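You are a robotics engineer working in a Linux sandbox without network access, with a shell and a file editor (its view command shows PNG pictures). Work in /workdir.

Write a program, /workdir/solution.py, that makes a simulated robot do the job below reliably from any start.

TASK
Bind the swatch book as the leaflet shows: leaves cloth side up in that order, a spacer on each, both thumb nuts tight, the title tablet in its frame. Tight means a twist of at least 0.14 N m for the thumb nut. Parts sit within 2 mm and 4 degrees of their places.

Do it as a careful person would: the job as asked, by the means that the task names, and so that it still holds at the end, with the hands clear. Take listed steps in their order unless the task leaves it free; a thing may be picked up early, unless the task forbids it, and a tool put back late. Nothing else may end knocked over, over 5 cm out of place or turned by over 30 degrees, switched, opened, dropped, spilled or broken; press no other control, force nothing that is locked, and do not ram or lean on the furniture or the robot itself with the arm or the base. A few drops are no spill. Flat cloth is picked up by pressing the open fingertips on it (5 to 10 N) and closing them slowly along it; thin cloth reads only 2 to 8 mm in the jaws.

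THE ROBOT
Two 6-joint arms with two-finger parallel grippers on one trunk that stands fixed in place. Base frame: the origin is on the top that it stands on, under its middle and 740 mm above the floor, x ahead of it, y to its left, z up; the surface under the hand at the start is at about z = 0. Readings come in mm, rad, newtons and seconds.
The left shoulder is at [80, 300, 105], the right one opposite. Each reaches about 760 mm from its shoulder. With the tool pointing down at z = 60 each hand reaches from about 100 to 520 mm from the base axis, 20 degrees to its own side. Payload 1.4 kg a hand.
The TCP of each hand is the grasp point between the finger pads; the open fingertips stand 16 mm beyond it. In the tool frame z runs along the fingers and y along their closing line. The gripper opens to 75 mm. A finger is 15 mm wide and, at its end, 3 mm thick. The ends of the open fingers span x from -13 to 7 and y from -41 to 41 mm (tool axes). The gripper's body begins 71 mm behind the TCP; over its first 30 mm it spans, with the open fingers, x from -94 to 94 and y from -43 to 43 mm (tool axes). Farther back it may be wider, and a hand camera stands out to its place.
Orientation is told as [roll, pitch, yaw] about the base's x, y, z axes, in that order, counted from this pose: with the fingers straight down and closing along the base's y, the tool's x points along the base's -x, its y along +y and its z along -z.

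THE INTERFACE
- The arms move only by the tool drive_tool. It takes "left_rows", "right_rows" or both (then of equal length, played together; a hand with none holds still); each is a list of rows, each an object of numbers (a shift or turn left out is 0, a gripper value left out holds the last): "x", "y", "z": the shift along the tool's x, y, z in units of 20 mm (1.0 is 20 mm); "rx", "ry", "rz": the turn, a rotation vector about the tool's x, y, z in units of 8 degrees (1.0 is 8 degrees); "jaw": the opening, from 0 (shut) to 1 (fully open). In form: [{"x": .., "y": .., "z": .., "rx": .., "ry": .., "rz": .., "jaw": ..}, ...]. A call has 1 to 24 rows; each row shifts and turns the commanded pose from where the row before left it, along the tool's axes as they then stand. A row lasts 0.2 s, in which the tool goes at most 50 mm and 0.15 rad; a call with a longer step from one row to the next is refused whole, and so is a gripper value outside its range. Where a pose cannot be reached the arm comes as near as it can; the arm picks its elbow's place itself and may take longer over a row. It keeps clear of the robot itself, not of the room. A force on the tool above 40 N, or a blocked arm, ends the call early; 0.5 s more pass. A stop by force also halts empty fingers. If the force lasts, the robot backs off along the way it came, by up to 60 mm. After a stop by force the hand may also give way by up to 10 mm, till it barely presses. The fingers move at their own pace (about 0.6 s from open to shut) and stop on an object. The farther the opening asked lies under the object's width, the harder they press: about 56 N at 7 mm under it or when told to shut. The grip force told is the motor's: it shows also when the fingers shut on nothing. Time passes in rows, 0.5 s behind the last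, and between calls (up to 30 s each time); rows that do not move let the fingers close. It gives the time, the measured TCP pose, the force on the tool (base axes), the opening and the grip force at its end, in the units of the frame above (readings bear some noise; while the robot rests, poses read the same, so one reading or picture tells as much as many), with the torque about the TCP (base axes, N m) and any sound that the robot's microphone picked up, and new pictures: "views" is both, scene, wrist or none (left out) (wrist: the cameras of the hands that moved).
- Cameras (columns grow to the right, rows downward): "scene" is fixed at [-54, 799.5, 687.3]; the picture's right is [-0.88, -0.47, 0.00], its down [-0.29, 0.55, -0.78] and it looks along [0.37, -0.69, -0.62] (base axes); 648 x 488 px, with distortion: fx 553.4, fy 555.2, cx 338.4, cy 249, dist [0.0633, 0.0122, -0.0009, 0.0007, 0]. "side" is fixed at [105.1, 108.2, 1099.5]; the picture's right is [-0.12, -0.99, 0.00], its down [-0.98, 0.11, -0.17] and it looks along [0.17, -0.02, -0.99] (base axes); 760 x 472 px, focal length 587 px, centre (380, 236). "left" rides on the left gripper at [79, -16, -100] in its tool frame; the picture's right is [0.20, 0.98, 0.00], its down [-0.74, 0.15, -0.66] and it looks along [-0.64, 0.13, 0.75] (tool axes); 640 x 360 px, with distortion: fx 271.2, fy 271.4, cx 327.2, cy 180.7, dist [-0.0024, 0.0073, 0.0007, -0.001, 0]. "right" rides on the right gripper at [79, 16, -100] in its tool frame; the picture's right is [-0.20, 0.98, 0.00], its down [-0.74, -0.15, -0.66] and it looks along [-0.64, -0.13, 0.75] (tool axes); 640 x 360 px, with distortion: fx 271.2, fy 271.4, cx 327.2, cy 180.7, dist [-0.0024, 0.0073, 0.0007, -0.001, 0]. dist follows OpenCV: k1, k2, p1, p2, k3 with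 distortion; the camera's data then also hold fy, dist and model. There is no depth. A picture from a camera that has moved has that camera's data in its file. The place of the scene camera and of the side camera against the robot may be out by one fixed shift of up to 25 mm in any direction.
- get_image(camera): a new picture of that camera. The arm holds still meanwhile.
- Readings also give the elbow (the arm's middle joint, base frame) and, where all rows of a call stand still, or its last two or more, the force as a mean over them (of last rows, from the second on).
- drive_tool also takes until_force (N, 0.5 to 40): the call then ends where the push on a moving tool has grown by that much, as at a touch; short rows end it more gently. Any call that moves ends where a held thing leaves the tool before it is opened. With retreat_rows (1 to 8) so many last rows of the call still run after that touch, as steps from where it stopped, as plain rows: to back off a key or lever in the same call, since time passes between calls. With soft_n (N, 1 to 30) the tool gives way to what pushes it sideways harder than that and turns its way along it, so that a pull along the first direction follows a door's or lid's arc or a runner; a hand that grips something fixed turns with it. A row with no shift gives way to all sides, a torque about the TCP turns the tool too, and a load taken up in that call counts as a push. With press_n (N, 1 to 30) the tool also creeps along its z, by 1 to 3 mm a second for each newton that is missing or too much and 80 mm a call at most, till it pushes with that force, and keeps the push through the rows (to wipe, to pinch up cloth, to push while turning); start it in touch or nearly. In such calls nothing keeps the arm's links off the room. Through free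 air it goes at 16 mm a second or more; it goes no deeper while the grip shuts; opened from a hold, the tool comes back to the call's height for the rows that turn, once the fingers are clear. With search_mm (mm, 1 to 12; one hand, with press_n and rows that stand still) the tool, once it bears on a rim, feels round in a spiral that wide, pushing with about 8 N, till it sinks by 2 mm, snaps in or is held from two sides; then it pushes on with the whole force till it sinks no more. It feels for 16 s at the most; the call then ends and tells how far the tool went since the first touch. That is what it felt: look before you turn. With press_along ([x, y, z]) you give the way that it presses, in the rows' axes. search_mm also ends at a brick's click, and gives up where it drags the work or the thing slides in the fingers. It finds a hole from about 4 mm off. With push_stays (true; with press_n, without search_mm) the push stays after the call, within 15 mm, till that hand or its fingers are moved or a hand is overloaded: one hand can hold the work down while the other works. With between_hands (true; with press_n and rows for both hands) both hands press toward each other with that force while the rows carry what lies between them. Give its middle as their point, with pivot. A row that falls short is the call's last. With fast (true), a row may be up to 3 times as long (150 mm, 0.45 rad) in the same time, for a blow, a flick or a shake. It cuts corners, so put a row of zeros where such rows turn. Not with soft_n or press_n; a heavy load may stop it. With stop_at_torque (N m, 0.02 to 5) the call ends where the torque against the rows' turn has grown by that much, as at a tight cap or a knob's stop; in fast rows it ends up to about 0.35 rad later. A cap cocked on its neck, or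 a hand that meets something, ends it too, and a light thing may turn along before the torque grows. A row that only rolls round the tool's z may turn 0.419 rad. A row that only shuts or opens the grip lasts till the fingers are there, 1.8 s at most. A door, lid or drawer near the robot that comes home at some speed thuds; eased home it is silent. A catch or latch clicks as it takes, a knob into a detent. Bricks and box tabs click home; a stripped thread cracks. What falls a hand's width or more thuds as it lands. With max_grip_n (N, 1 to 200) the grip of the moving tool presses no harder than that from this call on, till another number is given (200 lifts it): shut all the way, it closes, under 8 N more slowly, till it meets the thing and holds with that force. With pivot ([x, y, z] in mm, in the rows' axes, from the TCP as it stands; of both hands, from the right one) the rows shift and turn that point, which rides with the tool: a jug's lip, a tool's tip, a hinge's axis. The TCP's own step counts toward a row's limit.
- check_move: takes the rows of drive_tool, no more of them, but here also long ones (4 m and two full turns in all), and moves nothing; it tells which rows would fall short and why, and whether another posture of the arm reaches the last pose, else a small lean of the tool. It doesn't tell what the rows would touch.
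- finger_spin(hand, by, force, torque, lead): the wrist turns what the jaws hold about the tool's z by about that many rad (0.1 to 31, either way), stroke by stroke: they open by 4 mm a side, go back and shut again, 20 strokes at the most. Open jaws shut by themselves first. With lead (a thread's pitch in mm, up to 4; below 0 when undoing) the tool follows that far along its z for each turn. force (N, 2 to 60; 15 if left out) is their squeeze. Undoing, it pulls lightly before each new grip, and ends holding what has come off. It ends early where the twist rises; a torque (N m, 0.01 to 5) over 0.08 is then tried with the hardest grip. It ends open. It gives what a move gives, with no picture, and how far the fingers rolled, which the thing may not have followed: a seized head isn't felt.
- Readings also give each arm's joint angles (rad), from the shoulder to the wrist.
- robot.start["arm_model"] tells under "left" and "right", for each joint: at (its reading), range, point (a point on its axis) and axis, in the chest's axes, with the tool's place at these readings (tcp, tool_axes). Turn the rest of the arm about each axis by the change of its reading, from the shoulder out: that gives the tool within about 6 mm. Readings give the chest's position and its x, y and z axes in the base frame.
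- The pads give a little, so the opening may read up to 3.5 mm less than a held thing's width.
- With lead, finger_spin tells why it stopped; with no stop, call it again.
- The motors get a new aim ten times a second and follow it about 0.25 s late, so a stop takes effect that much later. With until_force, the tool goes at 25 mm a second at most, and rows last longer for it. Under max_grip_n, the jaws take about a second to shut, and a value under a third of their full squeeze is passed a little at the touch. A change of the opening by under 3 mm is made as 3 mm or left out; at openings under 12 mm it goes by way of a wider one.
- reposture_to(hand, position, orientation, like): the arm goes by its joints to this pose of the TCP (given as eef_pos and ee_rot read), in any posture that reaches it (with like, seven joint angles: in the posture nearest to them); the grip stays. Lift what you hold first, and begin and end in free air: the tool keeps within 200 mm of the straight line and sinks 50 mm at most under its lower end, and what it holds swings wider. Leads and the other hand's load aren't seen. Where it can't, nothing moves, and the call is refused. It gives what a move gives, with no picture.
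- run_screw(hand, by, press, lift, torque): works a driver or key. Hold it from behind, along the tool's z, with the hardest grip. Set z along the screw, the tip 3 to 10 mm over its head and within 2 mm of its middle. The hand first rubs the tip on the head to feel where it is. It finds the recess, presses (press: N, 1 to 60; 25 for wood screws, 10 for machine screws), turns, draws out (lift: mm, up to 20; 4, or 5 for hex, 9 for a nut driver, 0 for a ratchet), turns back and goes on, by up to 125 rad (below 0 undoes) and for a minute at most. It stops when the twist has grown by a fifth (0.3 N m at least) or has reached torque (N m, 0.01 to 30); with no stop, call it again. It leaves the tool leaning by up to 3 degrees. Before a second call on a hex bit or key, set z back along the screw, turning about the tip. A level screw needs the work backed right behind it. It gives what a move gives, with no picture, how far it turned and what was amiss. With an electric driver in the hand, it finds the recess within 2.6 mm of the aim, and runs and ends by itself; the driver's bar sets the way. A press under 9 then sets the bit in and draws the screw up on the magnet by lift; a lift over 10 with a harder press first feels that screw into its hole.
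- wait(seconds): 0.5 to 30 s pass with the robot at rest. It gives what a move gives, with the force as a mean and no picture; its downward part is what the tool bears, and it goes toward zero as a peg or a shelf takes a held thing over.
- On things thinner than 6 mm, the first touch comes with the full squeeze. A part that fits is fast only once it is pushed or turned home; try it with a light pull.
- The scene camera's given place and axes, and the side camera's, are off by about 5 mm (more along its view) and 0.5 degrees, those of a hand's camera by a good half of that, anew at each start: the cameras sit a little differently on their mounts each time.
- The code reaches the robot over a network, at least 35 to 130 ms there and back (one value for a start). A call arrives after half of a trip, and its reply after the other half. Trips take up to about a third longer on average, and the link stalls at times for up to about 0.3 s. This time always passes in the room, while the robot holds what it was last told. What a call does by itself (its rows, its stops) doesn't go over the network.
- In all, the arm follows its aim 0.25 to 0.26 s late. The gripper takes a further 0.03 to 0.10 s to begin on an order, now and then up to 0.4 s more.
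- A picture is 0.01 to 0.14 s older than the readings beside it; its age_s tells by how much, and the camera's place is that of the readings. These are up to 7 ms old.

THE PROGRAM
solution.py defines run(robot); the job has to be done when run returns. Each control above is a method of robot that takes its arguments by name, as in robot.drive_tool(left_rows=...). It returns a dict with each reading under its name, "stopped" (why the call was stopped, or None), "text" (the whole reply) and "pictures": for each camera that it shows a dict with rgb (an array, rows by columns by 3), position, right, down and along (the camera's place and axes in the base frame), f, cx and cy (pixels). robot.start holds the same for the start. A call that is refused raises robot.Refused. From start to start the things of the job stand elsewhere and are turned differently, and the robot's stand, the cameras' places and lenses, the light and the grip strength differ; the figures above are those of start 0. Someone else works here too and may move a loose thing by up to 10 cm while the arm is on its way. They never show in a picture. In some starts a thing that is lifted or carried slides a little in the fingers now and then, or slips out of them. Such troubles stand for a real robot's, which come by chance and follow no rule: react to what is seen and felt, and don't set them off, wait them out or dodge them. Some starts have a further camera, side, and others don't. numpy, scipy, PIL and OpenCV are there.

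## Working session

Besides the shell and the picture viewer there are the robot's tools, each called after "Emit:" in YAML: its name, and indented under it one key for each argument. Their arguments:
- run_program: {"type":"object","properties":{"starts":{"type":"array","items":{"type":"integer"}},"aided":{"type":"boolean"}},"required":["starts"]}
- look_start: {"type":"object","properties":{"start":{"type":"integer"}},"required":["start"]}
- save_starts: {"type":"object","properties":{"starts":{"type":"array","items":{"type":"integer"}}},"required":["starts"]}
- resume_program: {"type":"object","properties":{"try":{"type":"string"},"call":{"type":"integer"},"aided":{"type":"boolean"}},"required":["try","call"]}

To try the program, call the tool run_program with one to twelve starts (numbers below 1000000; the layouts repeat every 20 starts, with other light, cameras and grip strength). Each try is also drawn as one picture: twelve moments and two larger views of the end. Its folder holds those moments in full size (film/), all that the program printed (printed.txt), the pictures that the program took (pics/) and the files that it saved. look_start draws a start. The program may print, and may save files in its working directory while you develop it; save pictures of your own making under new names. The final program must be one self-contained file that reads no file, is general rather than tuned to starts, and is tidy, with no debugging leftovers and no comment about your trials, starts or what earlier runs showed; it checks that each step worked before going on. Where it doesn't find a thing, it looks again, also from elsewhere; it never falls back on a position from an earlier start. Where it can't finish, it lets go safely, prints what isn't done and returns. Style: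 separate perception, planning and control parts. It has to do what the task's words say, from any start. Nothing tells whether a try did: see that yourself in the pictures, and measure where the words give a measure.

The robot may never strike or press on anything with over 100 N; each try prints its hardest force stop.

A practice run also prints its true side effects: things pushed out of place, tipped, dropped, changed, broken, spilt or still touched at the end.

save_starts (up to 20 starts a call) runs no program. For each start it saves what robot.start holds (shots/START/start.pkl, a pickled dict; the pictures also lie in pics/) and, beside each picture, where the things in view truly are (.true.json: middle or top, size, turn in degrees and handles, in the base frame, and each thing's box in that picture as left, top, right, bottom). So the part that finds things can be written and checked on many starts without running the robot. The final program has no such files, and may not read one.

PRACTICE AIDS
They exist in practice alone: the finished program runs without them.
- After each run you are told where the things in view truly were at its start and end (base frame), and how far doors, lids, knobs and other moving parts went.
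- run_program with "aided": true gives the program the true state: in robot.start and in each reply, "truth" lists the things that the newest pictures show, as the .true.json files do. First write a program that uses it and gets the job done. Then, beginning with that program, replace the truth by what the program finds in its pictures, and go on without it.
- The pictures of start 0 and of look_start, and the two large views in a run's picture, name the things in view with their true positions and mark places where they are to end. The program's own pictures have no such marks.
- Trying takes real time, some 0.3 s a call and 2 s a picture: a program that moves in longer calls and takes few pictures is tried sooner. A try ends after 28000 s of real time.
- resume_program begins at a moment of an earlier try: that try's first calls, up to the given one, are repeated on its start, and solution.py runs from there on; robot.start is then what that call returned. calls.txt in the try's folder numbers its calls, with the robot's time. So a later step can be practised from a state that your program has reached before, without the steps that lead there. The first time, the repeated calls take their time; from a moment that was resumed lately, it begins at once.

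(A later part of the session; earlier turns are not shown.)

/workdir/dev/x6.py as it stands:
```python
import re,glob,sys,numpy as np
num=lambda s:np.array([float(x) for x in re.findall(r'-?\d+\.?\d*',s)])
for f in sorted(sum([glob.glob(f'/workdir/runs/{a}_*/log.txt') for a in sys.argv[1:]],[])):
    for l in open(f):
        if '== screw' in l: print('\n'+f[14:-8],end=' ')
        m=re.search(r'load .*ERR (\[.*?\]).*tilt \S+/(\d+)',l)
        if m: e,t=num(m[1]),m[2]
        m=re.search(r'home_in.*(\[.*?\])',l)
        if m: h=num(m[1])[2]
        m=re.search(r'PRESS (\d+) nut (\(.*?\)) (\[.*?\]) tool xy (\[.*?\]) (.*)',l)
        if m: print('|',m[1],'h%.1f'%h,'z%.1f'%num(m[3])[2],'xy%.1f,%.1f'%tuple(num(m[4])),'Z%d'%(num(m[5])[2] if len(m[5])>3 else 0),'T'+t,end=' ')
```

Emit:
run_program:
  starts: [300,301,302,303,304,305,306,307,308,309,310,311]
  aided: false

```text
start 300: the program ran to its end; ended at 1229 s after 879 calls; force stops 0; side effects: none; picture: runs/046_start300/film.png
truly, at the start (base frame, mm): red swatch leaf middle [410.0, -215.0, 17.0], turned 0.0 degrees; card spacer middle [255.0, 470.0, 16.0], turned -90.0 degrees; yellow swatch leaf middle [410.0, 305.0, 17.0], turned 0.0 degrees; card spacer middle [255.0, 360.0, 16.0], turned -90.0 degrees; green swatch leaf middle [410.0, -305.0, 17.0], turned 0.0 degrees; card spacer middle [255.0, 250.0, 16.0], turned -90.0 degrees; blue swatch leaf middle [410.0, 485.0, 17.0], turned 0.0 degrees; card spacer middle [255.0, -180.0, 16.0], turned -90.0 degrees; purple swatch leaf middle [410.0, 395.0, 17.0], turned 0.0 degrees; card spacer middle [255.0, -290.0, 16.0], turned -90.0 degrees; front cover middle [412.0, -125.0, 18.0], turned 0.0 degrees; title tablet middle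 [455.0, 170.0, 17.0], turned -90.0 degrees; thumb nut middle [472.0, 90.0, 13.0], turned 7.0 degrees; thumb nut middle [391.0, 118.0, 13.0], turned 172.0 degrees; binding board middle [370.0, 90.0, 7.0], turned -90.0 degrees; back cover middle [330.0, 88.0, 28.0], turned -90.0 degrees
truly, at the end (base frame, mm): red swatch leaf middle [330.0, 90.0, 13.0], turned -90.0 degrees; card spacer middle [330.0, 146.0, 25.0], turned -91.0 degrees; yellow swatch leaf middle [330.0, 89.0, 18.0], turned -91.0 degrees; card spacer middle [330.0, 147.0, 19.0], turned -90.0 degrees; green swatch leaf middle [330.0, 89.0, 24.0], turned -90.0 degrees; card spacer middle [330.0, 146.0, 14.0], turned -91.0 degrees; blue swatch leaf middle [329.0, 90.0, 29.0], turned -91.0 degrees; card spacer middle [330.0, 146.0, 30.0], turned -91.0 degrees; purple swatch leaf middle [330.0, 89.0, 35.0], turned -91.0 degrees; card spacer middle [330.0, 147.0, 36.0], turned -91.0 degrees; front cover middle [330.0, 87.0, 41.0], turned -90.0 degrees; title tablet middle [329.0, 45.0, 44.0], turned -90.0 degrees; thumb nut middle [330.0, 122.0, 49.0], turned -138.0 degrees; thumb nut middle [330.0, 170.0, 49.0], turned 113.0 degrees; back cover middle [330.0, 87.0, 28.0], turned -90.0 degrees; binding board middle [370.0, 90.0, 7.0], turned -90.0 degrees
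The leaflet's order is red, yellow, green, blue, purple.
A thumb nut is tight at 0.19 N m.
A thumb nut is tight at 0.19 N m.
The book is bound.
END 879 t 1229.1 cpu 141

start 301: the program ran to its end; ended at 1424 s after 933 calls; force stops 0; side effects: none; picture: runs/046_start301/film.png
truly, at the start (base frame, mm): red swatch leaf middle [410.0, -315.0, 17.0], turned 0.0 degrees; card spacer middle [255.0, 370.0, 16.0], turned -90.0 degrees; yellow swatch leaf middle [410.0, 205.0, 17.0], turned 0.0 degrees; card spacer middle [255.0, 260.0, 16.0], turned -90.0 degrees; green swatch leaf middle [410.0, -405.0, 17.0], turned 0.0 degrees; card spacer middle [255.0, 150.0, 16.0], turned -90.0 degrees; blue swatch leaf middle [410.0, 385.0, 17.0], turned 0.0 degrees; card spacer middle [255.0, -280.0, 16.0], turned -90.0 degrees; purple swatch leaf middle [410.0, 295.0, 17.0], turned 0.0 degrees; card spacer middle [255.0, -390.0, 16.0], turned -90.0 degrees; front cover middle [412.0, -225.0, 18.0], turned 0.0 degrees; title tablet middle [455.0, 70.0, 17.0], turned -90.0 degrees; thumb nut middle [405.0, 113.0, 13.0], turned 116.0 degrees; thumb nut middle [220.0, -100.0, 13.0], turned -71.0 degrees; binding board middle [370.0, -10.0, 7.0], turned -90.0 degrees; back cover middle [330.0, -12.0, 28.0], turned -90.0 degrees
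truly, at the end (base frame, mm): red swatch leaf middle [330.0, -9.0, 13.0], turned -91.0 degrees; card spacer middle [330.0, 48.0, 19.0], turned -91.0 degrees; yellow swatch leaf middle [330.0, -9.0, 18.0], turned -91.0 degrees; card spacer middle [330.0, 48.0, 14.0], turned -91.0 degrees; green swatch leaf middle [330.0, -9.0, 24.0], turned -91.0 degrees; card spacer middle [330.0, 48.0, 25.0], turned -91.0 degrees; blue swatch leaf middle [330.0, -9.0, 29.0], turned -90.0 degrees; card spacer middle [330.0, 48.0, 30.0], turned -90.0 degrees; purple swatch leaf middle [330.0, -9.0, 35.0], turned -90.0 degrees; card spacer middle [330.0, 48.0, 36.0], turned -91.0 degrees; front cover middle [329.0, -11.0, 41.0], turned -91.0 degrees; title tablet middle [329.0, -53.0, 44.0], turned -91.0 degrees; thumb nut middle [331.0, 72.0, 49.0], turned 34.0 degrees; thumb nut middle [330.0, 24.0, 49.0], turned 122.0 degrees; back cover middle [330.0, -11.0, 28.0], turned -90.0 degrees; binding board middle [370.0, -9.0, 7.0], turned -90.0 degrees
The leaflet's order is red, yellow, green, blue, purple.
A thumb nut is tight at 0.22 N m.
Trying again: the nut is not where it was.
A thumb nut is tight at 0.21 N m.
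The book is bound.
END 933 t 1424.0 cpu 187

start 302: the program ran to its end; ended at 1172 s after 828 calls; force stops 0; side effects: none; picture: runs/046_start302/film.png
truly, at the start (base frame, mm): red swatch leaf middle [410.0, -215.0, 17.0], turned 0.0 degrees; card spacer middle [255.0, 470.0, 16.0], turned -90.0 degrees; yellow swatch leaf middle [410.0, 305.0, 17.0], turned 0.0 degrees; card spacer middle [255.0, 360.0, 16.0], turned -90.0 degrees; green swatch leaf middle [410.0, -305.0, 17.0], turned 0.0 degrees; card spacer middle [255.0, 250.0, 16.0], turned -90.0 degrees; blue swatch leaf middle [410.0, 485.0, 17.0], turned 0.0 degrees; card spacer middle [255.0, -180.0, 16.0], turned -90.0 degrees; purple swatch leaf middle [410.0, 395.0, 17.0], turned 0.0 degrees; card spacer middle [255.0, -290.0, 16.0], turned -90.0 degrees; front cover middle [412.0, -125.0, 18.0], turned 0.0 degrees; title tablet middle [455.0, 170.0, 17.0], turned -90.0 degrees; thumb nut middle [272.0, 45.0, 13.0], turned 175.0 degrees; thumb nut middle [239.0, -64.0, 13.0], turned -173.0 degrees; binding board middle [370.0, 90.0, 7.0], turned -90.0 degrees; back cover middle [330.0, 88.0, 28.0], turned -90.0 degrees
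truly, at the end (base frame, mm): red swatch leaf middle [330.0, 91.0, 13.0], turned -90.0 degrees; card spacer middle [330.0, 148.0, 25.0], turned -90.0 degrees; yellow swatch leaf middle [329.0, 90.0, 18.0], turned -91.0 degrees; card spacer middle [330.0, 147.0, 19.0], turned -90.0 degrees; green swatch leaf middle [331.0, 91.0, 24.0], turned -90.0 degrees; card spacer middle [331.0, 148.0, 14.0], turned -90.0 degrees; blue swatch leaf middle [330.0, 90.0, 29.0], turned -90.0 degrees; card spacer middle [331.0, 147.0, 30.0], turned -90.0 degrees; purple swatch leaf middle [330.0, 91.0, 35.0], turned -90.0 degrees; card spacer middle [331.0, 147.0, 36.0], turned -90.0 degrees; front cover middle [330.0, 89.0, 41.0], turned -90.0 degrees; title tablet middle [330.0, 46.0, 44.0], turned -90.0 degrees; thumb nut middle [331.0, 171.0, 49.0], turned -102.0 degrees; thumb nut middle [330.0, 123.0, 49.0], turned 122.0 degrees; back cover middle [330.0, 88.0, 28.0], turned -90.0 degrees; binding board middle [370.0, 90.0, 7.0], turned -90.0 degrees
The leaflet's order is red, yellow, green, blue, purple.
A thumb nut is tight at 0.20 N m.
A thumb nut is tight at 0.20 N m.
The book is bound.
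END 828 t 1172.3 cpu 131

start 303: the program ran to its end; ended at 1406 s after 952 calls; force stops 0; side effects: none; picture: runs/046_start303/film.png
truly, at the start (base frame, mm): red swatch leaf middle [410.0, -265.0, 17.0], turned 0.0 degrees; card spacer middle [255.0, 420.0, 16.0], turned -90.0 degrees; yellow swatch leaf middle [410.0, 255.0, 17.0], turned 0.0 degrees; card spacer middle [255.0, 310.0, 16.0], turned -90.0 degrees; green swatch leaf middle [410.0, -355.0, 17.0], turned 0.0 degrees; card spacer middle [255.0, 200.0, 16.0], turned -90.0 degrees; blue swatch leaf middle [410.0, 435.0, 17.0], turned 0.0 degrees; card spacer middle [255.0, -230.0, 16.0], turned -90.0 degrees; purple swatch leaf middle [410.0, 345.0, 17.0], turned 0.0 degrees; card spacer middle [255.0, -340.0, 16.0], turned -90.0 degrees; front cover middle [412.0, -175.0, 18.0], turned 0.0 degrees; title tablet middle [455.0, 120.0, 17.0], turned -90.0 degrees; thumb nut middle [467.0, 192.0, 13.0], turned -56.0 degrees; thumb nut middle [562.0, -287.0, 7.0], turned -133.0 degrees; binding board middle [370.0, 40.0, 7.0], turned -90.0 degrees; back cover middle [330.0, 38.0, 28.0], turned -90.0 degrees
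truly, at the end (base frame, mm): red swatch leaf middle [331.0, 40.0, 13.0], turned -90.0 degrees; card spacer middle [330.0, 97.0, 25.0], turned -90.0 degrees; yellow swatch leaf middle [331.0, 40.0, 18.0], turned -90.0 degrees; card spacer middle [330.0, 97.0, 14.0], turned -91.0 degrees; green swatch leaf middle [331.0, 40.0, 24.0], turned -90.0 degrees; card spacer middle [331.0, 97.0, 19.0], turned -91.0 degrees; blue swatch leaf middle [330.0, 39.0, 29.0], turned -90.0 degrees; card spacer middle [331.0, 97.0, 30.0], turned -90.0 degrees; purple swatch leaf middle [330.0, 40.0, 35.0], turned -91.0 degrees; card spacer middle [330.0, 97.0, 36.0], turned -91.0 degrees; front cover middle [330.0, 38.0, 41.0], turned -90.0 degrees; title tablet middle [330.0, -4.0, 44.0], turned -90.0 degrees; thumb nut middle [331.0, 121.0, 49.0], turned -172.0 degrees; thumb nut middle [330.0, 73.0, 49.0], turned 41.0 degrees; back cover middle [330.0, 38.0, 28.0], turned -90.0 degrees; binding board middle [370.0, 40.0, 7.0], turned -90.0 degrees
solution.py:2164: UserWarning: Gimbal lock detected. Setting third angle to zero since it is not possible to uniquely determine all angles.
  def g(self,*a,**k): return after(f,self,*a,**k)
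The leaflet's order is red, yellow, green, blue, purple.
A thumb nut is tight at 0.19 N m.
A thumb nut is tight at 0.23 N m.
The book is bound.
END 952 t 1406.1 cpu 153

start 304: the program ran to its end; ended at 1361 s after 943 calls; force stops 0; side effects: none; picture: runs/046_start304/film.png
truly, at the start (base frame, mm): red swatch leaf middle [410.0, -265.0, 17.0], turned 0.0 degrees; card spacer middle [255.0, 420.0, 16.0], turned -90.0 degrees; yellow swatch leaf middle [410.0, 255.0, 17.0], turned 0.0 degrees; card spacer middle [255.0, 310.0, 16.0], turned -90.0 degrees; green swatch leaf middle [410.0, -355.0, 17.0], turned 0.0 degrees; card spacer middle [255.0, 200.0, 16.0], turned -90.0 degrees; blue swatch leaf middle [410.0, 435.0, 17.0], turned 0.0 degrees; card spacer middle [255.0, -230.0, 16.0], turned -90.0 degrees; purple swatch leaf middle [410.0, 345.0, 17.0], turned 0.0 degrees; card spacer middle [255.0, -340.0, 16.0], turned -90.0 degrees; front cover middle [412.0, -175.0, 18.0], turned 0.0 degrees; title tablet middle [455.0, 120.0, 17.0], turned -90.0 degrees; thumb nut middle [381.0, -97.0, 13.0], turned -107.0 degrees; thumb nut middle [258.0, 68.0, 13.0], turned -144.0 degrees; binding board middle [370.0, 40.0, 7.0], turned -90.0 degrees; back cover middle [330.0, 38.0, 28.0], turned -90.0 degrees
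truly, at the end (base frame, mm): red swatch leaf middle [332.0, 41.0, 13.0], turned -90.0 degrees; card spacer middle [332.0, 98.0, 25.0], turned -90.0 degrees; yellow swatch leaf middle [332.0, 41.0, 18.0], turned -90.0 degrees; card spacer middle [332.0, 98.0, 14.0], turned -90.0 degrees; green swatch leaf middle [332.0, 41.0, 24.0], turned -90.0 degrees; card spacer middle [332.0, 98.0, 19.0], turned -90.0 degrees; blue swatch leaf middle [332.0, 41.0, 29.0], turned -90.0 degrees; card spacer middle [332.0, 97.0, 30.0], turned -90.0 degrees; purple swatch leaf middle [332.0, 41.0, 35.0], turned -91.0 degrees; card spacer middle [332.0, 97.0, 36.0], turned -91.0 degrees; front cover middle [331.0, 38.0, 41.0], turned -91.0 degrees; title tablet middle [331.0, -4.0, 44.0], turned -90.0 degrees; thumb nut middle [332.0, 73.0, 49.0], turned 84.0 degrees; thumb nut middle [332.0, 121.0, 49.0], turned 108.0 degrees; back cover middle [332.0, 38.0, 28.0], turned -90.0 degrees; binding board middle [372.0, 40.0, 7.0], turned -90.0 degrees
The leaflet's order is red, yellow, green, blue, purple.
A thumb nut is tight at 0.20 N m.
A thumb nut is tight at 0.20 N m.
The book is bound.
END 943 t 1361.3 cpu 159

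start 305: the program ran to its end; ended at 1369 s after 915 calls; force stops 0; side effects: none; picture: runs/046_start305/film.png
truly, at the start (base frame, mm): red swatch leaf middle [410.0, -215.0, 17.0], turned 0.0 degrees; card spacer middle [255.0, 470.0, 16.0], turned -90.0 degrees; yellow swatch leaf middle [410.0, 305.0, 17.0], turned 0.0 degrees; card spacer middle [255.0, 360.0, 16.0], turned -90.0 degrees; green swatch leaf middle [410.0, -305.0, 17.0], turned 0.0 degrees; card spacer middle [255.0, 250.0, 16.0], turned -90.0 degrees; blue swatch leaf middle [410.0, 485.0, 17.0], turned 0.0 degrees; card spacer middle [255.0, -180.0, 16.0], turned -90.0 degrees; purple swatch leaf middle [410.0, 395.0, 17.0], turned 0.0 degrees; card spacer middle [255.0, -290.0, 16.0], turned -90.0 degrees; front cover middle [412.0, -125.0, 18.0], turned 0.0 degrees; title tablet middle [455.0, 170.0, 17.0], turned -90.0 degrees; thumb nut middle [297.0, -57.0, 13.0], turned 152.0 degrees; thumb nut middle [210.0, 134.0, 13.0], turned 125.0 degrees; binding board middle [370.0, 90.0, 7.0], turned -90.0 degrees; back cover middle [330.0, 88.0, 28.0], turned -90.0 degrees
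truly, at the end (base frame, mm): red swatch leaf middle [331.0, 90.0, 13.0], turned -90.0 degrees; card spacer middle [330.0, 147.0, 25.0], turned -90.0 degrees; yellow swatch leaf middle [330.0, 90.0, 18.0], turned -90.0 degrees; green swatch leaf middle [331.0, 90.0, 24.0], turned -90.0 degrees; card spacer middle [330.0, 147.0, 14.0], turned -90.0 degrees; blue swatch leaf middle [330.0, 90.0, 29.0], turned -90.0 degrees; card spacer middle [330.0, 147.0, 30.0], turned -90.0 degrees; purple swatch leaf middle [330.0, 89.0, 35.0], turned -90.0 degrees; card spacer middle [330.0, 146.0, 36.0], turned -90.0 degrees; front cover middle [330.0, 88.0, 41.0], turned -90.0 degrees; title tablet middle [330.0, 46.0, 44.0], turned -90.0 degrees; thumb nut middle [331.0, 123.0, 49.0], turned 55.0 degrees; thumb nut middle [330.0, 171.0, 49.0], turned 59.0 degrees; back cover middle [331.0, 88.0, 28.0], turned -90.0 degrees; binding board middle [370.0, 90.0, 7.0], turned -90.0 degrees
The leaflet's order is red, yellow, green, blue, purple.
A thumb nut is tight at 0.19 N m.
A thumb nut is tight at 0.20 N m.
The book is bound.
END 915 t 1368.6 cpu 160

start 306: the program ran to its end; ended at 1367 s after 943 calls; force stops 0; side effects: none; picture: runs/046_start306/film.png
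truly, at the start (base frame, mm): red swatch leaf middle [410.0, -265.0, 17.0], turned 0.0 degrees; card spacer middle [255.0, 420.0, 16.0], turned -90.0 degrees; yellow swatch leaf middle [410.0, 255.0, 17.0], turned 0.0 degrees; card spacer middle [255.0, 310.0, 16.0], turned -90.0 degrees; green swatch leaf middle [410.0, -355.0, 17.0], turned 0.0 degrees; card spacer middle [255.0, 200.0, 16.0], turned -90.0 degrees; blue swatch leaf middle [410.0, 435.0, 17.0], turned 0.0 degrees; card spacer middle [255.0, -230.0, 16.0], turned -90.0 degrees; purple swatch leaf middle [410.0, 345.0, 17.0], turned 0.0 degrees; card spacer middle [255.0, -340.0, 16.0], turned -90.0 degrees; front cover middle [412.0, -175.0, 18.0], turned 0.0 degrees; title tablet middle [455.0, 120.0, 17.0], turned -90.0 degrees; thumb nut middle [239.0, 44.0, 13.0], turned -89.0 degrees; thumb nut middle [442.0, 58.0, 13.0], turned -163.0 degrees; binding board middle [370.0, 40.0, 7.0], turned -90.0 degrees; back cover middle [330.0, 38.0, 28.0], turned -90.0 degrees
truly, at the end (base frame, mm): red swatch leaf middle [330.0, 41.0, 13.0], turned -91.0 degrees; card spacer middle [331.0, 98.0, 25.0], turned -91.0 degrees; yellow swatch leaf middle [330.0, 41.0, 18.0], turned -91.0 degrees; card spacer middle [330.0, 98.0, 14.0], turned -91.0 degrees; green swatch leaf middle [330.0, 41.0, 24.0], turned -91.0 degrees; card spacer middle [331.0, 98.0, 19.0], turned -91.0 degrees; blue swatch leaf middle [330.0, 41.0, 29.0], turned -90.0 degrees; card spacer middle [331.0, 98.0, 30.0], turned -91.0 degrees; purple swatch leaf middle [330.0, 41.0, 35.0], turned -91.0 degrees; card spacer middle [330.0, 98.0, 36.0], turned -91.0 degrees; front cover middle [330.0, 39.0, 41.0], turned -91.0 degrees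; title tablet middle [330.0, -3.0, 44.0], turned -90.0 degrees; thumb nut middle [331.0, 122.0, 49.0], turned 2.0 degrees; thumb nut middle [330.0, 74.0, 49.0], turned 92.0 degrees; back cover middle [330.0, 39.0, 28.0], turned -90.0 degrees; binding board middle [370.0, 40.0, 7.0], turned -90.0 degrees
The leaflet's order is red, yellow, green, blue, purple.
Trying again: the nut is not where it was.
A thumb nut is tight at 0.21 N m.
A thumb nut is tight at 0.21 N m.
The book is bound.
END 943 t 1366.9 cpu 153

start 307: the program ran to its end; ended at 1240 s after 848 calls; force stops 0; side effects: none; picture: runs/046_start307/film.png
truly, at the start (base frame, mm): red swatch leaf middle [410.0, -265.0, 17.0], turned 0.0 degrees; card spacer middle [255.0, 420.0, 16.0], turned -90.0 degrees; yellow swatch leaf middle [410.0, 255.0, 17.0], turned 0.0 degrees; card spacer middle [255.0, 310.0, 16.0], turned -90.0 degrees; green swatch leaf middle [410.0, -355.0, 17.0], turned 0.0 degrees; card spacer middle [255.0, 200.0, 16.0], turned -90.0 degrees; blue swatch leaf middle [410.0, 435.0, 17.0], turned 0.0 degrees; card spacer middle [255.0, -230.0, 16.0], turned -90.0 degrees; purple swatch leaf middle [410.0, 345.0, 17.0], turned 0.0 degrees; card spacer middle [255.0, -340.0, 16.0], turned -90.0 degrees; front cover middle [412.0, -175.0, 18.0], turned 0.0 degrees; title tablet middle [455.0, 120.0, 17.0], turned -90.0 degrees; thumb nut middle [432.0, -48.0, 13.0], turned -41.0 degrees; thumb nut middle [227.0, 63.0, 13.0], turned -133.0 degrees; binding board middle [370.0, 40.0, 7.0], turned -90.0 degrees; back cover middle [330.0, 38.0, 28.0], turned -90.0 degrees
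truly, at the end (base frame, mm): red swatch leaf middle [331.0, 41.0, 13.0], turned -90.0 degrees; card spacer middle [330.0, 98.0, 25.0], turned -90.0 degrees; yellow swatch leaf middle [330.0, 41.0, 18.0], turned -90.0 degrees; card spacer middle [331.0, 98.0, 14.0], turned -90.0 degrees; green swatch leaf middle [330.0, 41.0, 24.0], turned -90.0 degrees; card spacer middle [331.0, 98.0, 19.0], turned -90.0 degrees; blue swatch leaf middle [330.0, 41.0, 29.0], turned -90.0 degrees; card spacer middle [330.0, 98.0, 30.0], turned -91.0 degrees; purple swatch leaf middle [331.0, 41.0, 35.0], turned -89.0 degrees; card spacer middle [330.0, 98.0, 36.0], turned -90.0 degrees; front cover middle [330.0, 39.0, 41.0], turned -90.0 degrees; title tablet middle [330.0, -2.0, 44.0], turned -90.0 degrees; thumb nut middle [331.0, 74.0, 49.0], turned 95.0 degrees; thumb nut middle [331.0, 122.0, 49.0], turned 105.0 degrees; back cover middle [330.0, 39.0, 28.0], turned -90.0 degrees; binding board middle [370.0, 40.0, 7.0], turned -90.0 degrees
The leaflet's order is red, yellow, green, blue, purple.
A thumb nut is tight at 0.19 N m.
A thumb nut is tight at 0.20 N m.
The book is bound.
END 848 t 1240.1 cpu 136

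start 308: the program ran to its end; ended at 1273 s after 909 calls; force stops 0; side effects: none; picture: runs/046_start308/film.png
truly, at the start (base frame, mm): red swatch leaf middle [410.0, -215.0, 17.0], turned 0.0 degrees; card spacer middle [255.0, 470.0, 16.0], turned -90.0 degrees; yellow swatch leaf middle [410.0, 305.0, 17.0], turned 0.0 degrees; card spacer middle [255.0, 360.0, 16.0], turned -90.0 degrees; green swatch leaf middle [410.0, -305.0, 17.0], turned 0.0 degrees; card spacer middle [255.0, 250.0, 16.0], turned -90.0 degrees; blue swatch leaf middle [410.0, 485.0, 17.0], turned 0.0 degrees; card spacer middle [255.0, -180.0, 16.0], turned -90.0 degrees; purple swatch leaf middle [410.0, 395.0, 17.0], turned 0.0 degrees; card spacer middle [255.0, -290.0, 16.0], turned -90.0 degrees; front cover middle [412.0, -125.0, 18.0], turned 0.0 degrees; title tablet middle [455.0, 170.0, 17.0], turned -90.0 degrees; thumb nut middle [250.0, 169.0, 13.0], turned -151.0 degrees; thumb nut middle [225.0, 81.0, 13.0], turned 2.0 degrees; binding board middle [370.0, 90.0, 7.0], turned -90.0 degrees; back cover middle [330.0, 88.0, 28.0], turned -90.0 degrees
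truly, at the end (base frame, mm): red swatch leaf middle [331.0, 90.0, 13.0], turned -90.0 degrees; card spacer middle [331.0, 148.0, 25.0], turned -90.0 degrees; yellow swatch leaf middle [331.0, 91.0, 18.0], turned -90.0 degrees; card spacer middle [330.0, 148.0, 19.0], turned -90.0 degrees; green swatch leaf middle [331.0, 91.0, 24.0], turned -90.0 degrees; card spacer middle [331.0, 148.0, 14.0], turned -90.0 degrees; blue swatch leaf middle [331.0, 91.0, 29.0], turned -90.0 degrees; card spacer middle [331.0, 148.0, 30.0], turned -90.0 degrees; purple swatch leaf middle [331.0, 91.0, 35.0], turned -90.0 degrees; card spacer middle [331.0, 148.0, 36.0], turned -90.0 degrees; front cover middle [331.0, 89.0, 41.0], turned -90.0 degrees; title tablet middle [331.0, 47.0, 44.0], turned -90.0 degrees; thumb nut middle [331.0, 171.0, 49.0], turned 149.0 degrees; thumb nut middle [331.0, 123.0, 49.0], turned -56.0 degrees; back cover middle [331.0, 88.0, 28.0], turned -90.0 degrees; binding board middle [370.0, 90.0, 7.0], turned -90.0 degrees
The leaflet's order is red, yellow, green, blue, purple.
A thumb nut is tight at 0.20 N m.
A thumb nut is tight at 0.19 N m.
The book is bound.
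END 909 t 1272.6 cpu 150

start 309: the program ran to its end; ended at 1270 s after 921 calls; force stops 0; side effects: none; picture: runs/046_start309/film.png
truly, at the start (base frame, mm): red swatch leaf middle [410.0, -265.0, 17.0], turned 0.0 degrees; card spacer middle [255.0, 420.0, 16.0], turned -90.0 degrees; yellow swatch leaf middle [410.0, 255.0, 17.0], turned 0.0 degrees; card spacer middle [255.0, 310.0, 16.0], turned -90.0 degrees; green swatch leaf middle [410.0, -355.0, 17.0], turned 0.0 degrees; card spacer middle [255.0, 200.0, 16.0], turned -90.0 degrees; blue swatch leaf middle [410.0, 435.0, 17.0], turned 0.0 degrees; card spacer middle [255.0, -230.0, 16.0], turned -90.0 degrees; purple swatch leaf middle [410.0, 345.0, 17.0], turned 0.0 degrees; card spacer middle [255.0, -340.0, 16.0], turned -90.0 degrees; front cover middle [412.0, -175.0, 18.0], turned 0.0 degrees; title tablet middle [455.0, 120.0, 17.0], turned -90.0 degrees; thumb nut middle [399.0, 41.0, 13.0], turned -128.0 degrees; thumb nut middle [408.0, -35.0, 13.0], turned 135.0 degrees; binding board middle [370.0, 40.0, 7.0], turned -90.0 degrees; back cover middle [330.0, 38.0, 28.0], turned -90.0 degrees
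truly, at the end (base frame, mm): red swatch leaf middle [330.0, 41.0, 13.0], turned -90.0 degrees; card spacer middle [331.0, 97.0, 25.0], turned -90.0 degrees; yellow swatch leaf middle [331.0, 40.0, 18.0], turned -89.0 degrees; card spacer middle [330.0, 98.0, 14.0], turned -90.0 degrees; green swatch leaf middle [330.0, 40.0, 24.0], turned -91.0 degrees; card spacer middle [331.0, 98.0, 19.0], turned -90.0 degrees; blue swatch leaf middle [330.0, 40.0, 29.0], turned -90.0 degrees; card spacer middle [331.0, 97.0, 30.0], turned -90.0 degrees; purple swatch leaf middle [330.0, 40.0, 35.0], turned -90.0 degrees; card spacer middle [331.0, 97.0, 36.0], turned -90.0 degrees; front cover middle [330.0, 38.0, 41.0], turned -90.0 degrees; title tablet middle [330.0, -3.0, 44.0], turned -90.0 degrees; thumb nut middle [331.0, 122.0, 49.0], turned 125.0 degrees; thumb nut middle [330.0, 74.0, 49.0], turned -31.0 degrees; back cover middle [330.0, 39.0, 28.0], turned -90.0 degrees; binding board middle [370.0, 40.0, 7.0], turned -90.0 degrees
The leaflet's order is red, yellow, green, blue, purple.
A thumb nut is tight at 0.23 N m.
A thumb nut is tight at 0.22 N m.
The book is bound.
END 921 t 1270.4 cpu 126

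start 310: the program ran to its end; ended at 1273 s after 903 calls; force stops 0; side effects: none; picture: runs/046_start310/film.png
truly, at the start (base frame, mm): red swatch leaf middle [410.0, -265.0, 17.0], turned 0.0 degrees; card spacer middle [255.0, 420.0, 16.0], turned -90.0 degrees; yellow swatch leaf middle [410.0, 255.0, 17.0], turned 0.0 degrees; card spacer middle [255.0, 310.0, 16.0], turned -90.0 degrees; green swatch leaf middle [410.0, -355.0, 17.0], turned 0.0 degrees; card spacer middle [255.0, 200.0, 16.0], turned -90.0 degrees; blue swatch leaf middle [410.0, 435.0, 17.0], turned 0.0 degrees; card spacer middle [255.0, -230.0, 16.0], turned -90.0 degrees; purple swatch leaf middle [410.0, 345.0, 17.0], turned 0.0 degrees; card spacer middle [255.0, -340.0, 16.0], turned -90.0 degrees; front cover middle [412.0, -175.0, 18.0], turned 0.0 degrees; title tablet middle [455.0, 120.0, 17.0], turned -90.0 degrees; thumb nut middle [197.0, -131.0, 8.0], turned 89.0 degrees; thumb nut middle [360.0, 198.0, 13.0], turned -102.0 degrees; binding board middle [370.0, 40.0, 7.0], turned -90.0 degrees; back cover middle [330.0, 38.0, 28.0], turned -90.0 degrees
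truly, at the end (base frame, mm): red swatch leaf middle [330.0, 41.0, 13.0], turned -90.0 degrees; card spacer middle [330.0, 98.0, 25.0], turned -91.0 degrees; yellow swatch leaf middle [329.0, 41.0, 18.0], turned -91.0 degrees; card spacer middle [330.0, 98.0, 14.0], turned -91.0 degrees; green swatch leaf middle [329.0, 41.0, 24.0], turned -91.0 degrees; card spacer middle [330.0, 98.0, 19.0], turned -90.0 degrees; blue swatch leaf middle [329.0, 41.0, 29.0], turned -91.0 degrees; card spacer middle [330.0, 98.0, 30.0], turned -91.0 degrees; purple swatch leaf middle [330.0, 40.0, 35.0], turned -90.0 degrees; card spacer middle [330.0, 98.0, 36.0], turned -91.0 degrees; front cover middle [330.0, 38.0, 41.0], turned -91.0 degrees; title tablet middle [329.0, -4.0, 44.0], turned -91.0 degrees; thumb nut middle [330.0, 74.0, 49.0], turned -68.0 degrees; thumb nut middle [330.0, 122.0, 49.0], turned -164.0 degrees; back cover middle [330.0, 39.0, 28.0], turned -90.0 degrees; binding board middle [370.0, 40.0, 7.0], turned -90.0 degrees
The leaflet's order is red, yellow, green, blue, purple.
A thumb nut is tight at 0.20 N m.
A thumb nut is tight at 0.20 N m.
The book is bound.
END 903 t 1273.5 cpu 141

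start 311: the program ran to its end; ended at 1371 s after 970 calls; force stops 0; side effects: none; picture: runs/046_start311/film.png
truly, at the start (base frame, mm): red swatch leaf middle [410.0, -315.0, 17.0], turned 0.0 degrees; card spacer middle [255.0, 370.0, 16.0], turned -90.0 degrees; yellow swatch leaf middle [410.0, 205.0, 17.0], turned 0.0 degrees; card spacer middle [255.0, 260.0, 16.0], turned -90.0 degrees; green swatch leaf middle [410.0, -405.0, 17.0], turned 0.0 degrees; card spacer middle [255.0, 150.0, 16.0], turned -90.0 degrees; blue swatch leaf middle [410.0, 385.0, 17.0], turned 0.0 degrees; card spacer middle [255.0, -280.0, 16.0], turned -90.0 degrees; purple swatch leaf middle [410.0, 295.0, 17.0], turned 0.0 degrees; card spacer middle [255.0, -390.0, 16.0], turned -90.0 degrees; front cover middle [412.0, -225.0, 18.0], turned 0.0 degrees; title tablet middle [455.0, 70.0, 17.0], turned -90.0 degrees; thumb nut middle [361.0, -141.0, 13.0], turned -153.0 degrees; thumb nut middle [433.0, -1.0, 13.0], turned 73.0 degrees; binding board middle [370.0, -10.0, 7.0], turned -90.0 degrees; back cover middle [330.0, -12.0, 28.0], turned -90.0 degrees
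truly, at the end (base frame, mm): red swatch leaf middle [329.0, -10.0, 13.0], turned -90.0 degrees; card spacer middle [330.0, 48.0, 19.0], turned -90.0 degrees; yellow swatch leaf middle [330.0, -9.0, 18.0], turned -90.0 degrees; card spacer middle [330.0, 47.0, 14.0], turned -90.0 degrees; green swatch leaf middle [330.0, -9.0, 24.0], turned -90.0 degrees; card spacer middle [330.0, 48.0, 25.0], turned -90.0 degrees; blue swatch leaf middle [330.0, -9.0, 29.0], turned -90.0 degrees; card spacer middle [330.0, 48.0, 30.0], turned -90.0 degrees; purple swatch leaf middle [329.0, -10.0, 35.0], turned -91.0 degrees; card spacer middle [330.0, 48.0, 36.0], turned -90.0 degrees; front cover middle [329.0, -12.0, 41.0], turned -91.0 degrees; title tablet middle [329.0, -53.0, 44.0], turned -91.0 degrees; thumb nut middle [330.0, 24.0, 49.0], turned 23.0 degrees; thumb nut middle [330.0, 72.0, 49.0], turned 155.0 degrees; back cover middle [330.0, -11.0, 28.0], turned -90.0 degrees; binding board middle [370.0, -10.0, 7.0], turned -90.0 degrees
The leaflet's order is red, yellow, green, blue, purple.
Trying again: the nut slipped out of the fingers.
A thumb nut is tight at 0.20 N m.
Trying again: the nut is not where it was.
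A thumb nut is tight at 0.20 N m.
The book is bound.
END 970 t 1370.8 cpu 146
```

```bash
cd /workdir && python dev/x6.py 046; echo; grep -c "PRESS" runs/046_*/log.txt | tr '\n' ' '; echo; grep -c "== nudge" runs/046_*/log.txt | tr '\n' ' '; echo; grep -h "SOUND\|STOPPED\|FOLLOW" runs/046_*/log.txt | cut -c1-200; grep -c DOUBT runs/046_*/log.txt | tr '\n' ' '
```

```text
046_start300 
runs/046_start300/log.txt:18 runs/046_start301/log.txt:18 runs/046_start302/log.txt:15 runs/046_start303/log.txt:16 runs/046_start304/log.txt:20 runs/046_start305/log.txt:20 runs/046_start306/log.txt:22 runs/046_start307/log.txt:16 runs/046_start308/log.txt:16 runs/046_start309/log.txt:16 runs/046_start310/log.txt:15 runs/046_start311/log.txt:19 
runs/046_start300/log.txt:0 runs/046_start301/log.txt:0 runs/046_start302/log.txt:0 runs/046_start303/log.txt:2 runs/046_start304/log.txt:2 runs/046_start305/log.txt:0 runs/046_start306/log.txt:0 runs/046_start307/log.txt:0 runs/046_start308/log.txt:2 runs/046_start309/log.txt:0 runs/046_start310/log.txt:0 runs/046_start311/log.txt:0 
  FOLLOW 351 True [-2.17 -3.06  0.    0.    0.   -0.05]
   STOPPED 540 drive_tool stopped in row 4 (left hand): the held thing left the tool; the commanded pose is now the measured one
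runs/046_start300/log.txt:1 runs/046_start301/log.txt:0 runs/046_start302/log.txt:0 runs/046_start303/log.txt:0 runs/046_start304/log.txt:1 runs/046_start305/log.txt:3 runs/046_start306/log.txt:1 runs/046_start307/log.txt:1 runs/046_start308/log.txt:2 runs/046_start309/log.txt:1 runs/046_start310/log.txt:0 runs/046_start311/log.txt:1 Traceback (most recent call last):
  File "/workdir/dev/x6.py", line 11, in <module>
    if m: print('|',m[1],'h%.1f'%h,'z%.1f'%num(m[3])[2],'xy%.1f,%.1f'%tuple(num(m[4])),'Z%d'%(num(m[5])[2] if len(m[5])>3 else 0),'T'+t,end=' ')
                                                                                                                                      ^
NameError: name 't' is not defined
```

View /workdir/runs/046_start305/film.png

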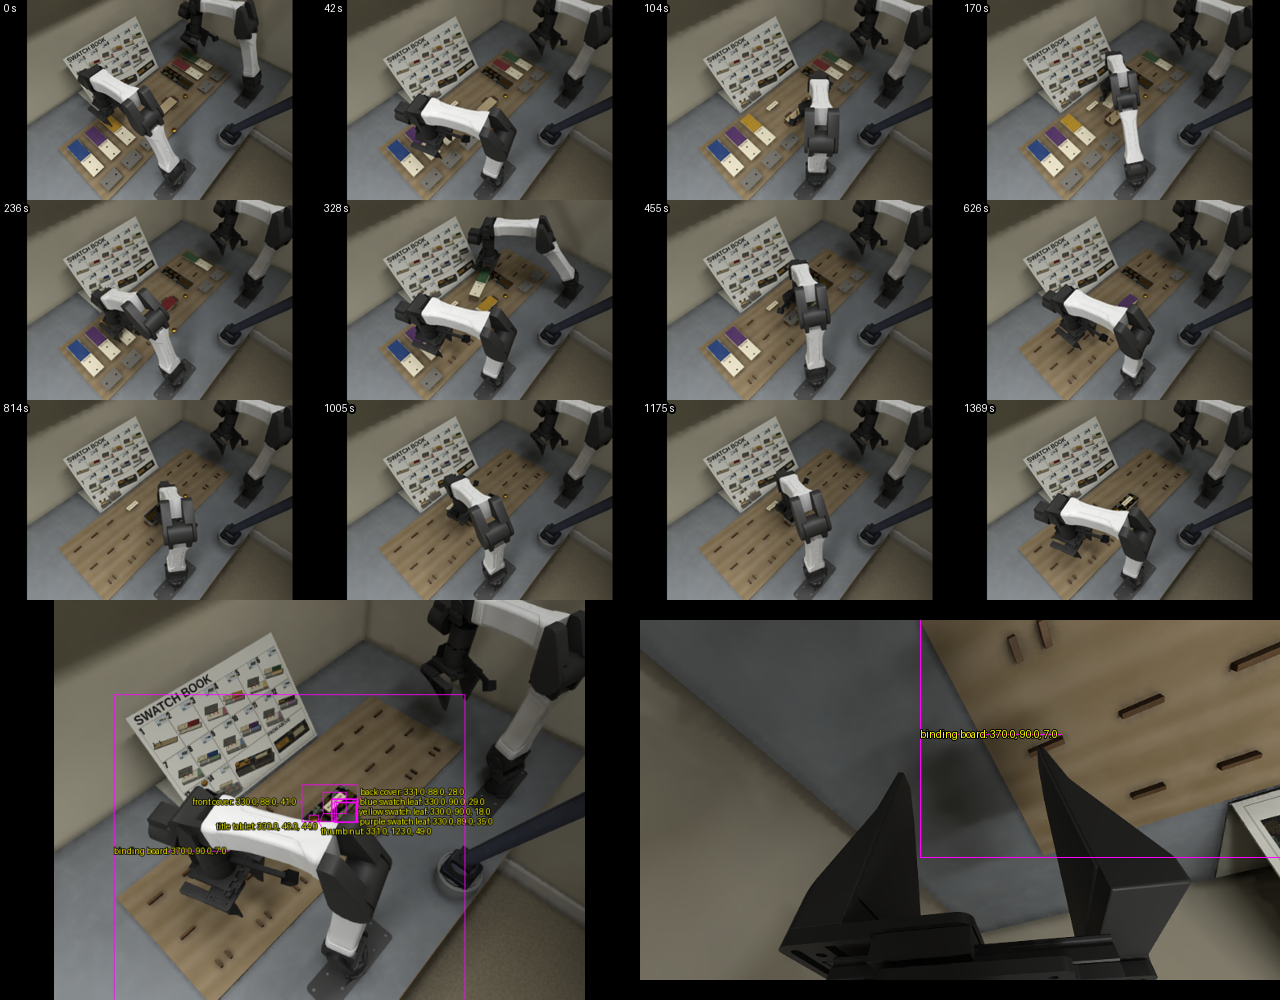

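```bash
cd /workdir && sed -i "s/^num=/t='?';num=/" dev/x6.py && python dev/x6.py 046 | sed 's/ Z0 T?//g'; echo; f=$(grep -l FOLLOW runs/046_*/log.txt); echo $f; grep -B26 -A14 FOLLOW $f | cut -c1-190
```

```text
046_start300 | 534 h-0.7 z-0.6 xy-5.0,1.2 | 541 h0.1 z-1.3 xy0.3,-0.9 
046_start300 | 727 h-0.7 z-1.3 xy-5.1,0.4 | 734 h0.6 z-1.3 xy-0.1,-0.7 
046_start301 | 544 h-0.1 z-0.3 xy-6.1,0.1 | 551 h-0.7 z-0.9 xy0.6,-0.2 
046_start301 | 773 h-0.1 z-1.8 xy-4.6,1.0 | 780 h-2.3 z-1.9 xy0.7,-1.0 
046_start302 | 500 h-0.2 z-0.6 xy-6.3,0.5 | 507 h-1.1 z-1.3 xy-0.0,-0.5 
046_start302 | 667 h-0.6 z-1.0 xy-5.4,0.3 | 674 h0.5 z-1.6 xy-0.3,0.0 
046_start303 | 529 h0.2 z0.5 xy-5.0,-0.3 | 536 h1.4 z-1.5 xy0.2,-0.3 
046_start303 | 745 h-0.5 z-1.3 xy-3.9,0.4 | 752 h-1.4 z-1.3 xy0.5,-1.0 
046_start304 | 532 h0.2 z-0.2 xy-4.3,0.1 | 539 h-1.1 z-0.7 xy-0.5,-0.6 
046_start304 | 717 h0.0 z-1.8 xy-5.6,0.5 | 724 h0.7 z0.3 xy-1.2,0.8 | 731 h0.7 z0.2 xy-1.0,0.6 | 738 h-1.0 z-1.0 xy-0.0,-1.5 
046_start305 | 575 h-0.1 z-1.6 xy-6.8,0.1 | 582 h-0.0 z-1.4 xy0.4,-0.2 
046_start305 | 746 h0.5 z-0.7 xy-6.7,-0.8 | 753 h0.4 z-1.4 xy-0.2,-0.1 
046_start306 | 562 h-1.2 z-1.5 xy-4.5,-0.4 | 569 h0.3 z-1.4 xy-0.4,-0.2 
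046_start306 | 744 h-0.7 z-1.0 xy-5.1,0.2 | 751 h-1.7 z0.1 xy0.2,-0.0 | 758 h1.3 z0.1 xy-1.5,-0.1 | 765 h0.3 z0.1 xy-0.1,-0.5 | 772 h-0.5 z-0.7 xy0.2,-0.6 
046_start307 | 511 h0.5 z-1.3 xy-5.6,1.0 | 518 h-0.8 z-0.7 xy0.4,-0.2 
046_start307 | 690 h-0.2 z-1.5 xy-5.7,0.0 | 697 h-1.0 z-0.7 xy0.2,-0.1 
046_start308 | 537 h-1.0 z-0.1 xy-4.1,0.6 | 544 h0.1 z-1.4 xy0.5,0.1 
046_start308 | 708 h-1.5 z-1.7 xy-5.5,1.3 | 715 h-0.3 z-1.4 xy0.9,-0.0 
046_start309 | 500 h-0.8 z-0.2 xy-5.2,-0.6 | 507 h-0.2 z-1.6 xy-0.2,-0.9 
046_start309 | 721 h-0.6 z-2.1 xy-4.6,-0.0 | 728 h-0.1 z0.4 xy0.9,-0.9 | 735 h-0.4 z-1.6 xy-0.9,-0.8 
046_start310 | 511 h-0.1 z-0.8 xy-6.3,0.8 | 518 h0.0 z-1.5 xy0.1,0.2 
046_start310 | 702 h-1.4 z-1.4 xy-5.2,0.8 | 709 h-0.0 z-1.3 xy0.0,0.1 
046_start311 | 574 h1.0 z-0.8 xy-5.6,0.1 | 581 h0.4 z-1.4 xy0.3,-0.3 
046_start311 | 777 h-0.0 z-1.2 xy-5.4,0.8 | 784 h1.1 z-0.8 xy0.1,-0.4 
runs/046_start305/log.txt
311 == pick left blue leaf t 456.5 [367.  482.   14.    0.    0.   -1.5] tool [372.  481.8  27.  180.    0.  178.5]
  look 315 l [373. 481.  68.] innov [ 1.2 -0.7  0.5 -0.5 -0.6  0.1] n431 0.90 t0.2 F [-1.8, -1.1, -1.3]
      measure blue leaf 0.95 [367.2 482.5  14.   -0.   -0.   -1.6] d [ 0.2  0.5  0.  -0.  -0.  -0.1] 
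  look 317 l [373. 483.  42.] innov [ 0.5 -0.2 -0.1 -0.1 -0.1  0.1] n454 0.77 t0.4 F [0.8, 0.4, 0.1]
      measure blue leaf 0.82 [367.  482.6  14.   -0.    0.   -1.6] d [-0.2  0.1 -0.  -0.   0.  -0. ] 
      jaws 321 53.1 34.0
  look 323 l [372. 483.  43.] innov [ 0.1  0.1 -0.1  0.   0.   0.1] n245 0.73 t0.4 F [0.7, 0.7, -1.0]
      load 0.76 [366.7 482.8  30.5  -0.3   0.3  -2. ] dgrip [ 0.2 -0.1 -0.1 -0.1 -0.1  0.4]  
323 == thread left blue leaf t 470.9 [334.  145.   26.5  -0.   -0.  -91.9] 
  look 326 l [333. 139.  85.] innov [ 0.3 -0.7  0.   0.2 -0.2  0.1] n544 0.88 t0.5 F [1.7, -1.9, -0.7]
      load 0.91 [333.2 144.2  72.8   0.4   0.6 -91.5] dgrip [-0.2 -0.   0.1  0.  -0.  -0. ]  
  look 329 l [333. 140.  67.] innov [-0.2 -0.3 -0.2  0.  -0.  -0. ] n453 0.81 t0.5 F [-0.3, -0.5, -0.3]
      load 0.92 [333.4 145.   54.6   0.1   0.3 -92. ] dgrip [-0.1  0.   0.1 -0.1  0.  -0. ]  
      home_in 333 tries 4 [-0.43 -0.09 -1.38 -0.16  0.26  0.21]
  look 335 l [335. 139.  62.] innov [-0.2 -0.3 -0.  -0.1 -0.  -0. ] n476 0.81 t0.5 F [1.8, -2.2, 5.8]
      load 0.96 [334.9 143.3  49.5   0.4  -0.2 -91.8] dgrip [-0.  -0.  -0.  -0.   0.3  0. ]  
      PRESS 335 blue leaf (0, 0) [ 1.6  0.9 -0.5  0.4 -0.2  0.1] tool xy [-1.6  0.9] []
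      home_in 340 tries 4 [ 0.21 -0.28 -0.15 -0.02 -0.15  0.05]
  look 342 l [334. 140.  55.] innov [ 0.1 -0.2 -0.1  0.  -0.1 -0. ] n513 0.72 t1.0 F [-0.2, -0.6, 0.5]
      load 0.96 [334.3 144.4  42.5   0.1   0.2 -91.8] dgrip [ 0.   0.  -0.1  0.2  0.2 -0. ]  
      PRESS 342 blue leaf (-0.9, 0) [ 0.5  0.2 -7.5  0.1  0.2  0.1] tool xy [-0.7  0.2] []
  look 346 l [333. 140.  79.] innov [ 0.  -0.7 -0.3 -0.  -0.1  0.1] n862 0.89 t0.4 F [0.4, -0.3, -0.9]
      measure blue leaf 0.98 [333.7 144.8  26.8  -0.3   0.1 -91.9] d [-0.4 -0.2  0.3  0.1  0.3  0. ] 
      measure back cover 0.62 [334.  144.6   6.   -0.   -0.  -91.9] d [-0.  -0.3 -0.  -0.   0.   0. ] 
347 #### next spacer t 500.5 cpu 71
347 == pick left spacer t 500.5 [ 248.2 -180.2   14.     0.     0.   -91.6] tool [ 248.2 -178.8   28.4  180.    22.    88.4]
  FOLLOW 351 True [-2.17 -3.06  0.    0.    0.   -0.05]
  DOUBT 0.32
  look 351 l [ 248. -180.   58.] innov [-1.  -0.8 -6.2  0.7 -0.4  0. ] n408 0.85 t11.5 F [5.8, -12.4, 2.8]
      measure spacer 0.88 [ 246.9 -182.2   14.    -0.    -0.   -91.7] d [ 1.1  0.9  0.  -0.   0.  -0.1] 
  look 353 l [ 246. -180.   39.] innov [-0.5 -0.6 -0.7  0.  -0.2  0. ] n363 0.76 t0.4 F [1.2, -2.4, 0.7]
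      measure spacer 0.68 [ 246.8 -182.4   14.    -0.    -0.   -91.7] d [-0.  -0.1 -0.   0.   0.   0. ] 
      jaws 358 52.9 35.4
  look 360 l [ 246. -180.   46.] innov [-0.5 -0.4  0.1 -0.  -0.1  0. ] n238 0.84 t0.2 F [0.1, 1.1, -0.4]
      load 0.69 [ 245.3 -181.    32.    -0.3    0.1  -91.8] dgrip [ 0.1 -0.  -0.1  0.3 -0.2  0. ]  
360 == thread left spacer t 526.6 [334.  144.6  28.9  -0.   -0.  -91.9] 
  look 363 l [329. 141.  88.] innov [-3.  -2.6  1.4  0.2 -0.5 -0.1] n670 0.82 t0.6 F [3.6, -0.7, 0.9]
      load 0.57 [328.9 141.5  74.8   0.3   1.  -91.9] dgrip [ 0.4 -0.1 -0.4  0.1  0.1  0.2]  
  look 366 l [336. 145.  69.] innov [ 0.4 -0.2  0.4 -0.1 -0.2  0.1] n728 0.81 t0.6 F [0.1, -0.5, 0.1]
      load 0.62 [335.6 144.4  55.4   0.1  -0.3 -91.9] dgrip [-0.1  0.   0.2  0.1 -0.1  0. ]  
      home_in 370 tries 4 [-0.21  0.1  -0.5  -0.12  0.04 -0.09]
```

```bash
cd /workdir && sed -n '/^class Calibration/,$p' src/4_kinematics.py; cat build.py
```

```text
class Calibration:
    """A Kalman filter for how the tool's true pose differs from what the motors read.

    Its state holds offsets of the joints, a shift of the arm's foot, a twist of the tool, and a last twist
    that holds only near the pose of the latest picture.
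    """

    LOCAL = np.array([0.7, 0.7, 0.7, 0.25 * DEG, 0.25 * DEG, 0.25 * DEG])
    PICTURE = np.array([0.15, 0.15, 0.15, 0.05 * DEG, 0.05 * DEG, 0.05 * DEG])
    DOUBT = np.diag([4.0, 4.0, 4.0, 0, 0, 0]) ** 2

    def __init__(self, chain):
        self.chain, self.state, self.last_fix = chain, np.zeros(21), chain.tool
        joints = np.array([3.5, 1.0, 1.0, 2.5, 2.5, 2.5]) * DEG
        self.covariance = np.diag(np.r_[joints, [25, 25, 8], [0.7] * 3, [0.25 * DEG] * 3, self.LOCAL] ** 2)

    def nearness(self, tool):
        twist = twist_between(self.last_fix, tool)
        return np.exp(-(length(twist[:3]) + 150 * length(twist[3:])) / 200)

    def lasting(self, joints, state):
        bent = shifted(self.chain.forward(joints + state[:6])[0], state[6:9])
        return bent @ pose(turn(state[12:15]), state[9:12])

    def tool(self, joints):
        tool = self.lasting(joints, self.state)
        return nudged(tool, self.state[15:] * self.nearness(tool))

    def joints_for(self, target, seed=None):
        state = self.state
        bent = nudged(target, -state[15:] * self.nearness(target)) @ inverse(pose(turn(state[12:15]), state[9:12]))
        joints = self.chain.solve(shifted(bent, -state[6:9]), seed)
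        return None if joints is None else joints - state[:6]

    def camera(self, joints, mount, state):
        """The camera's pose for a state, and its slopes."""
        poses = [nudged(self.lasting(joints, other), other[15:]) @ mount
                 for other in np.vstack([state, state + 1e-4 * np.eye(21)])]
        return poses[0], np.array([twist_between(poses[0], other) for other in poses[1:]]).T / 1e-4

    def expect(self, joints, mount):
        """Moves the filter to the pose of a new picture; gives the camera's pose and covariance."""
        tool = self.lasting(joints, self.state)
        kept = np.r_[np.ones(15), np.full(6, self.nearness(tool))]
        self.state, self.last_fix = self.state * kept, tool
        fresh = (1 - kept ** 2) * np.r_[np.zeros(15), self.LOCAL] ** 2
        self.covariance = self.covariance * np.outer(kept, kept) + np.diag(fresh)
        camera, slopes = self.camera(joints, mount, self.state)
        return camera, slopes @ self.covariance @ slopes.T + np.diag(self.PICTURE ** 2)

    def doubt(self):
        """Widens what expect gave by DOUBT."""
        self.covariance[15:, 15:] += self.DOUBT

    def learn(self, joints, mount, seen, covariance):
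        """Takes in the camera's pose and covariance after a fit that began with what expect gave."""
        state = self.state
        for _ in range(3):
            camera, slopes = self.camera(joints, mount, state)
            expected = slopes @ self.covariance @ slopes.T + np.diag(self.PICTURE ** 2)
            gain = self.covariance @ slopes.T @ np.linalg.inv(expected)
            state = self.state + gain @ (twist_between(camera, seen) + slopes @ (state - self.state))
        self.state, self.covariance = state, self.covariance - gain @ (expected - covariance) @ gain.T
import glob,sys
src=''.join(open(f).read() for f in sorted(glob.glob('/workdir/src/[0-9]*.py')))
open('/workdir/dev/sol.py','w').write(src)
if len(sys.argv)>1:
    extra='' if sys.argv[1]=='final' else ''.join('\n\n'+open(f).read() for f in sys.argv[1:])
    open('/workdir/solution.py','w').write(src+extra)
```

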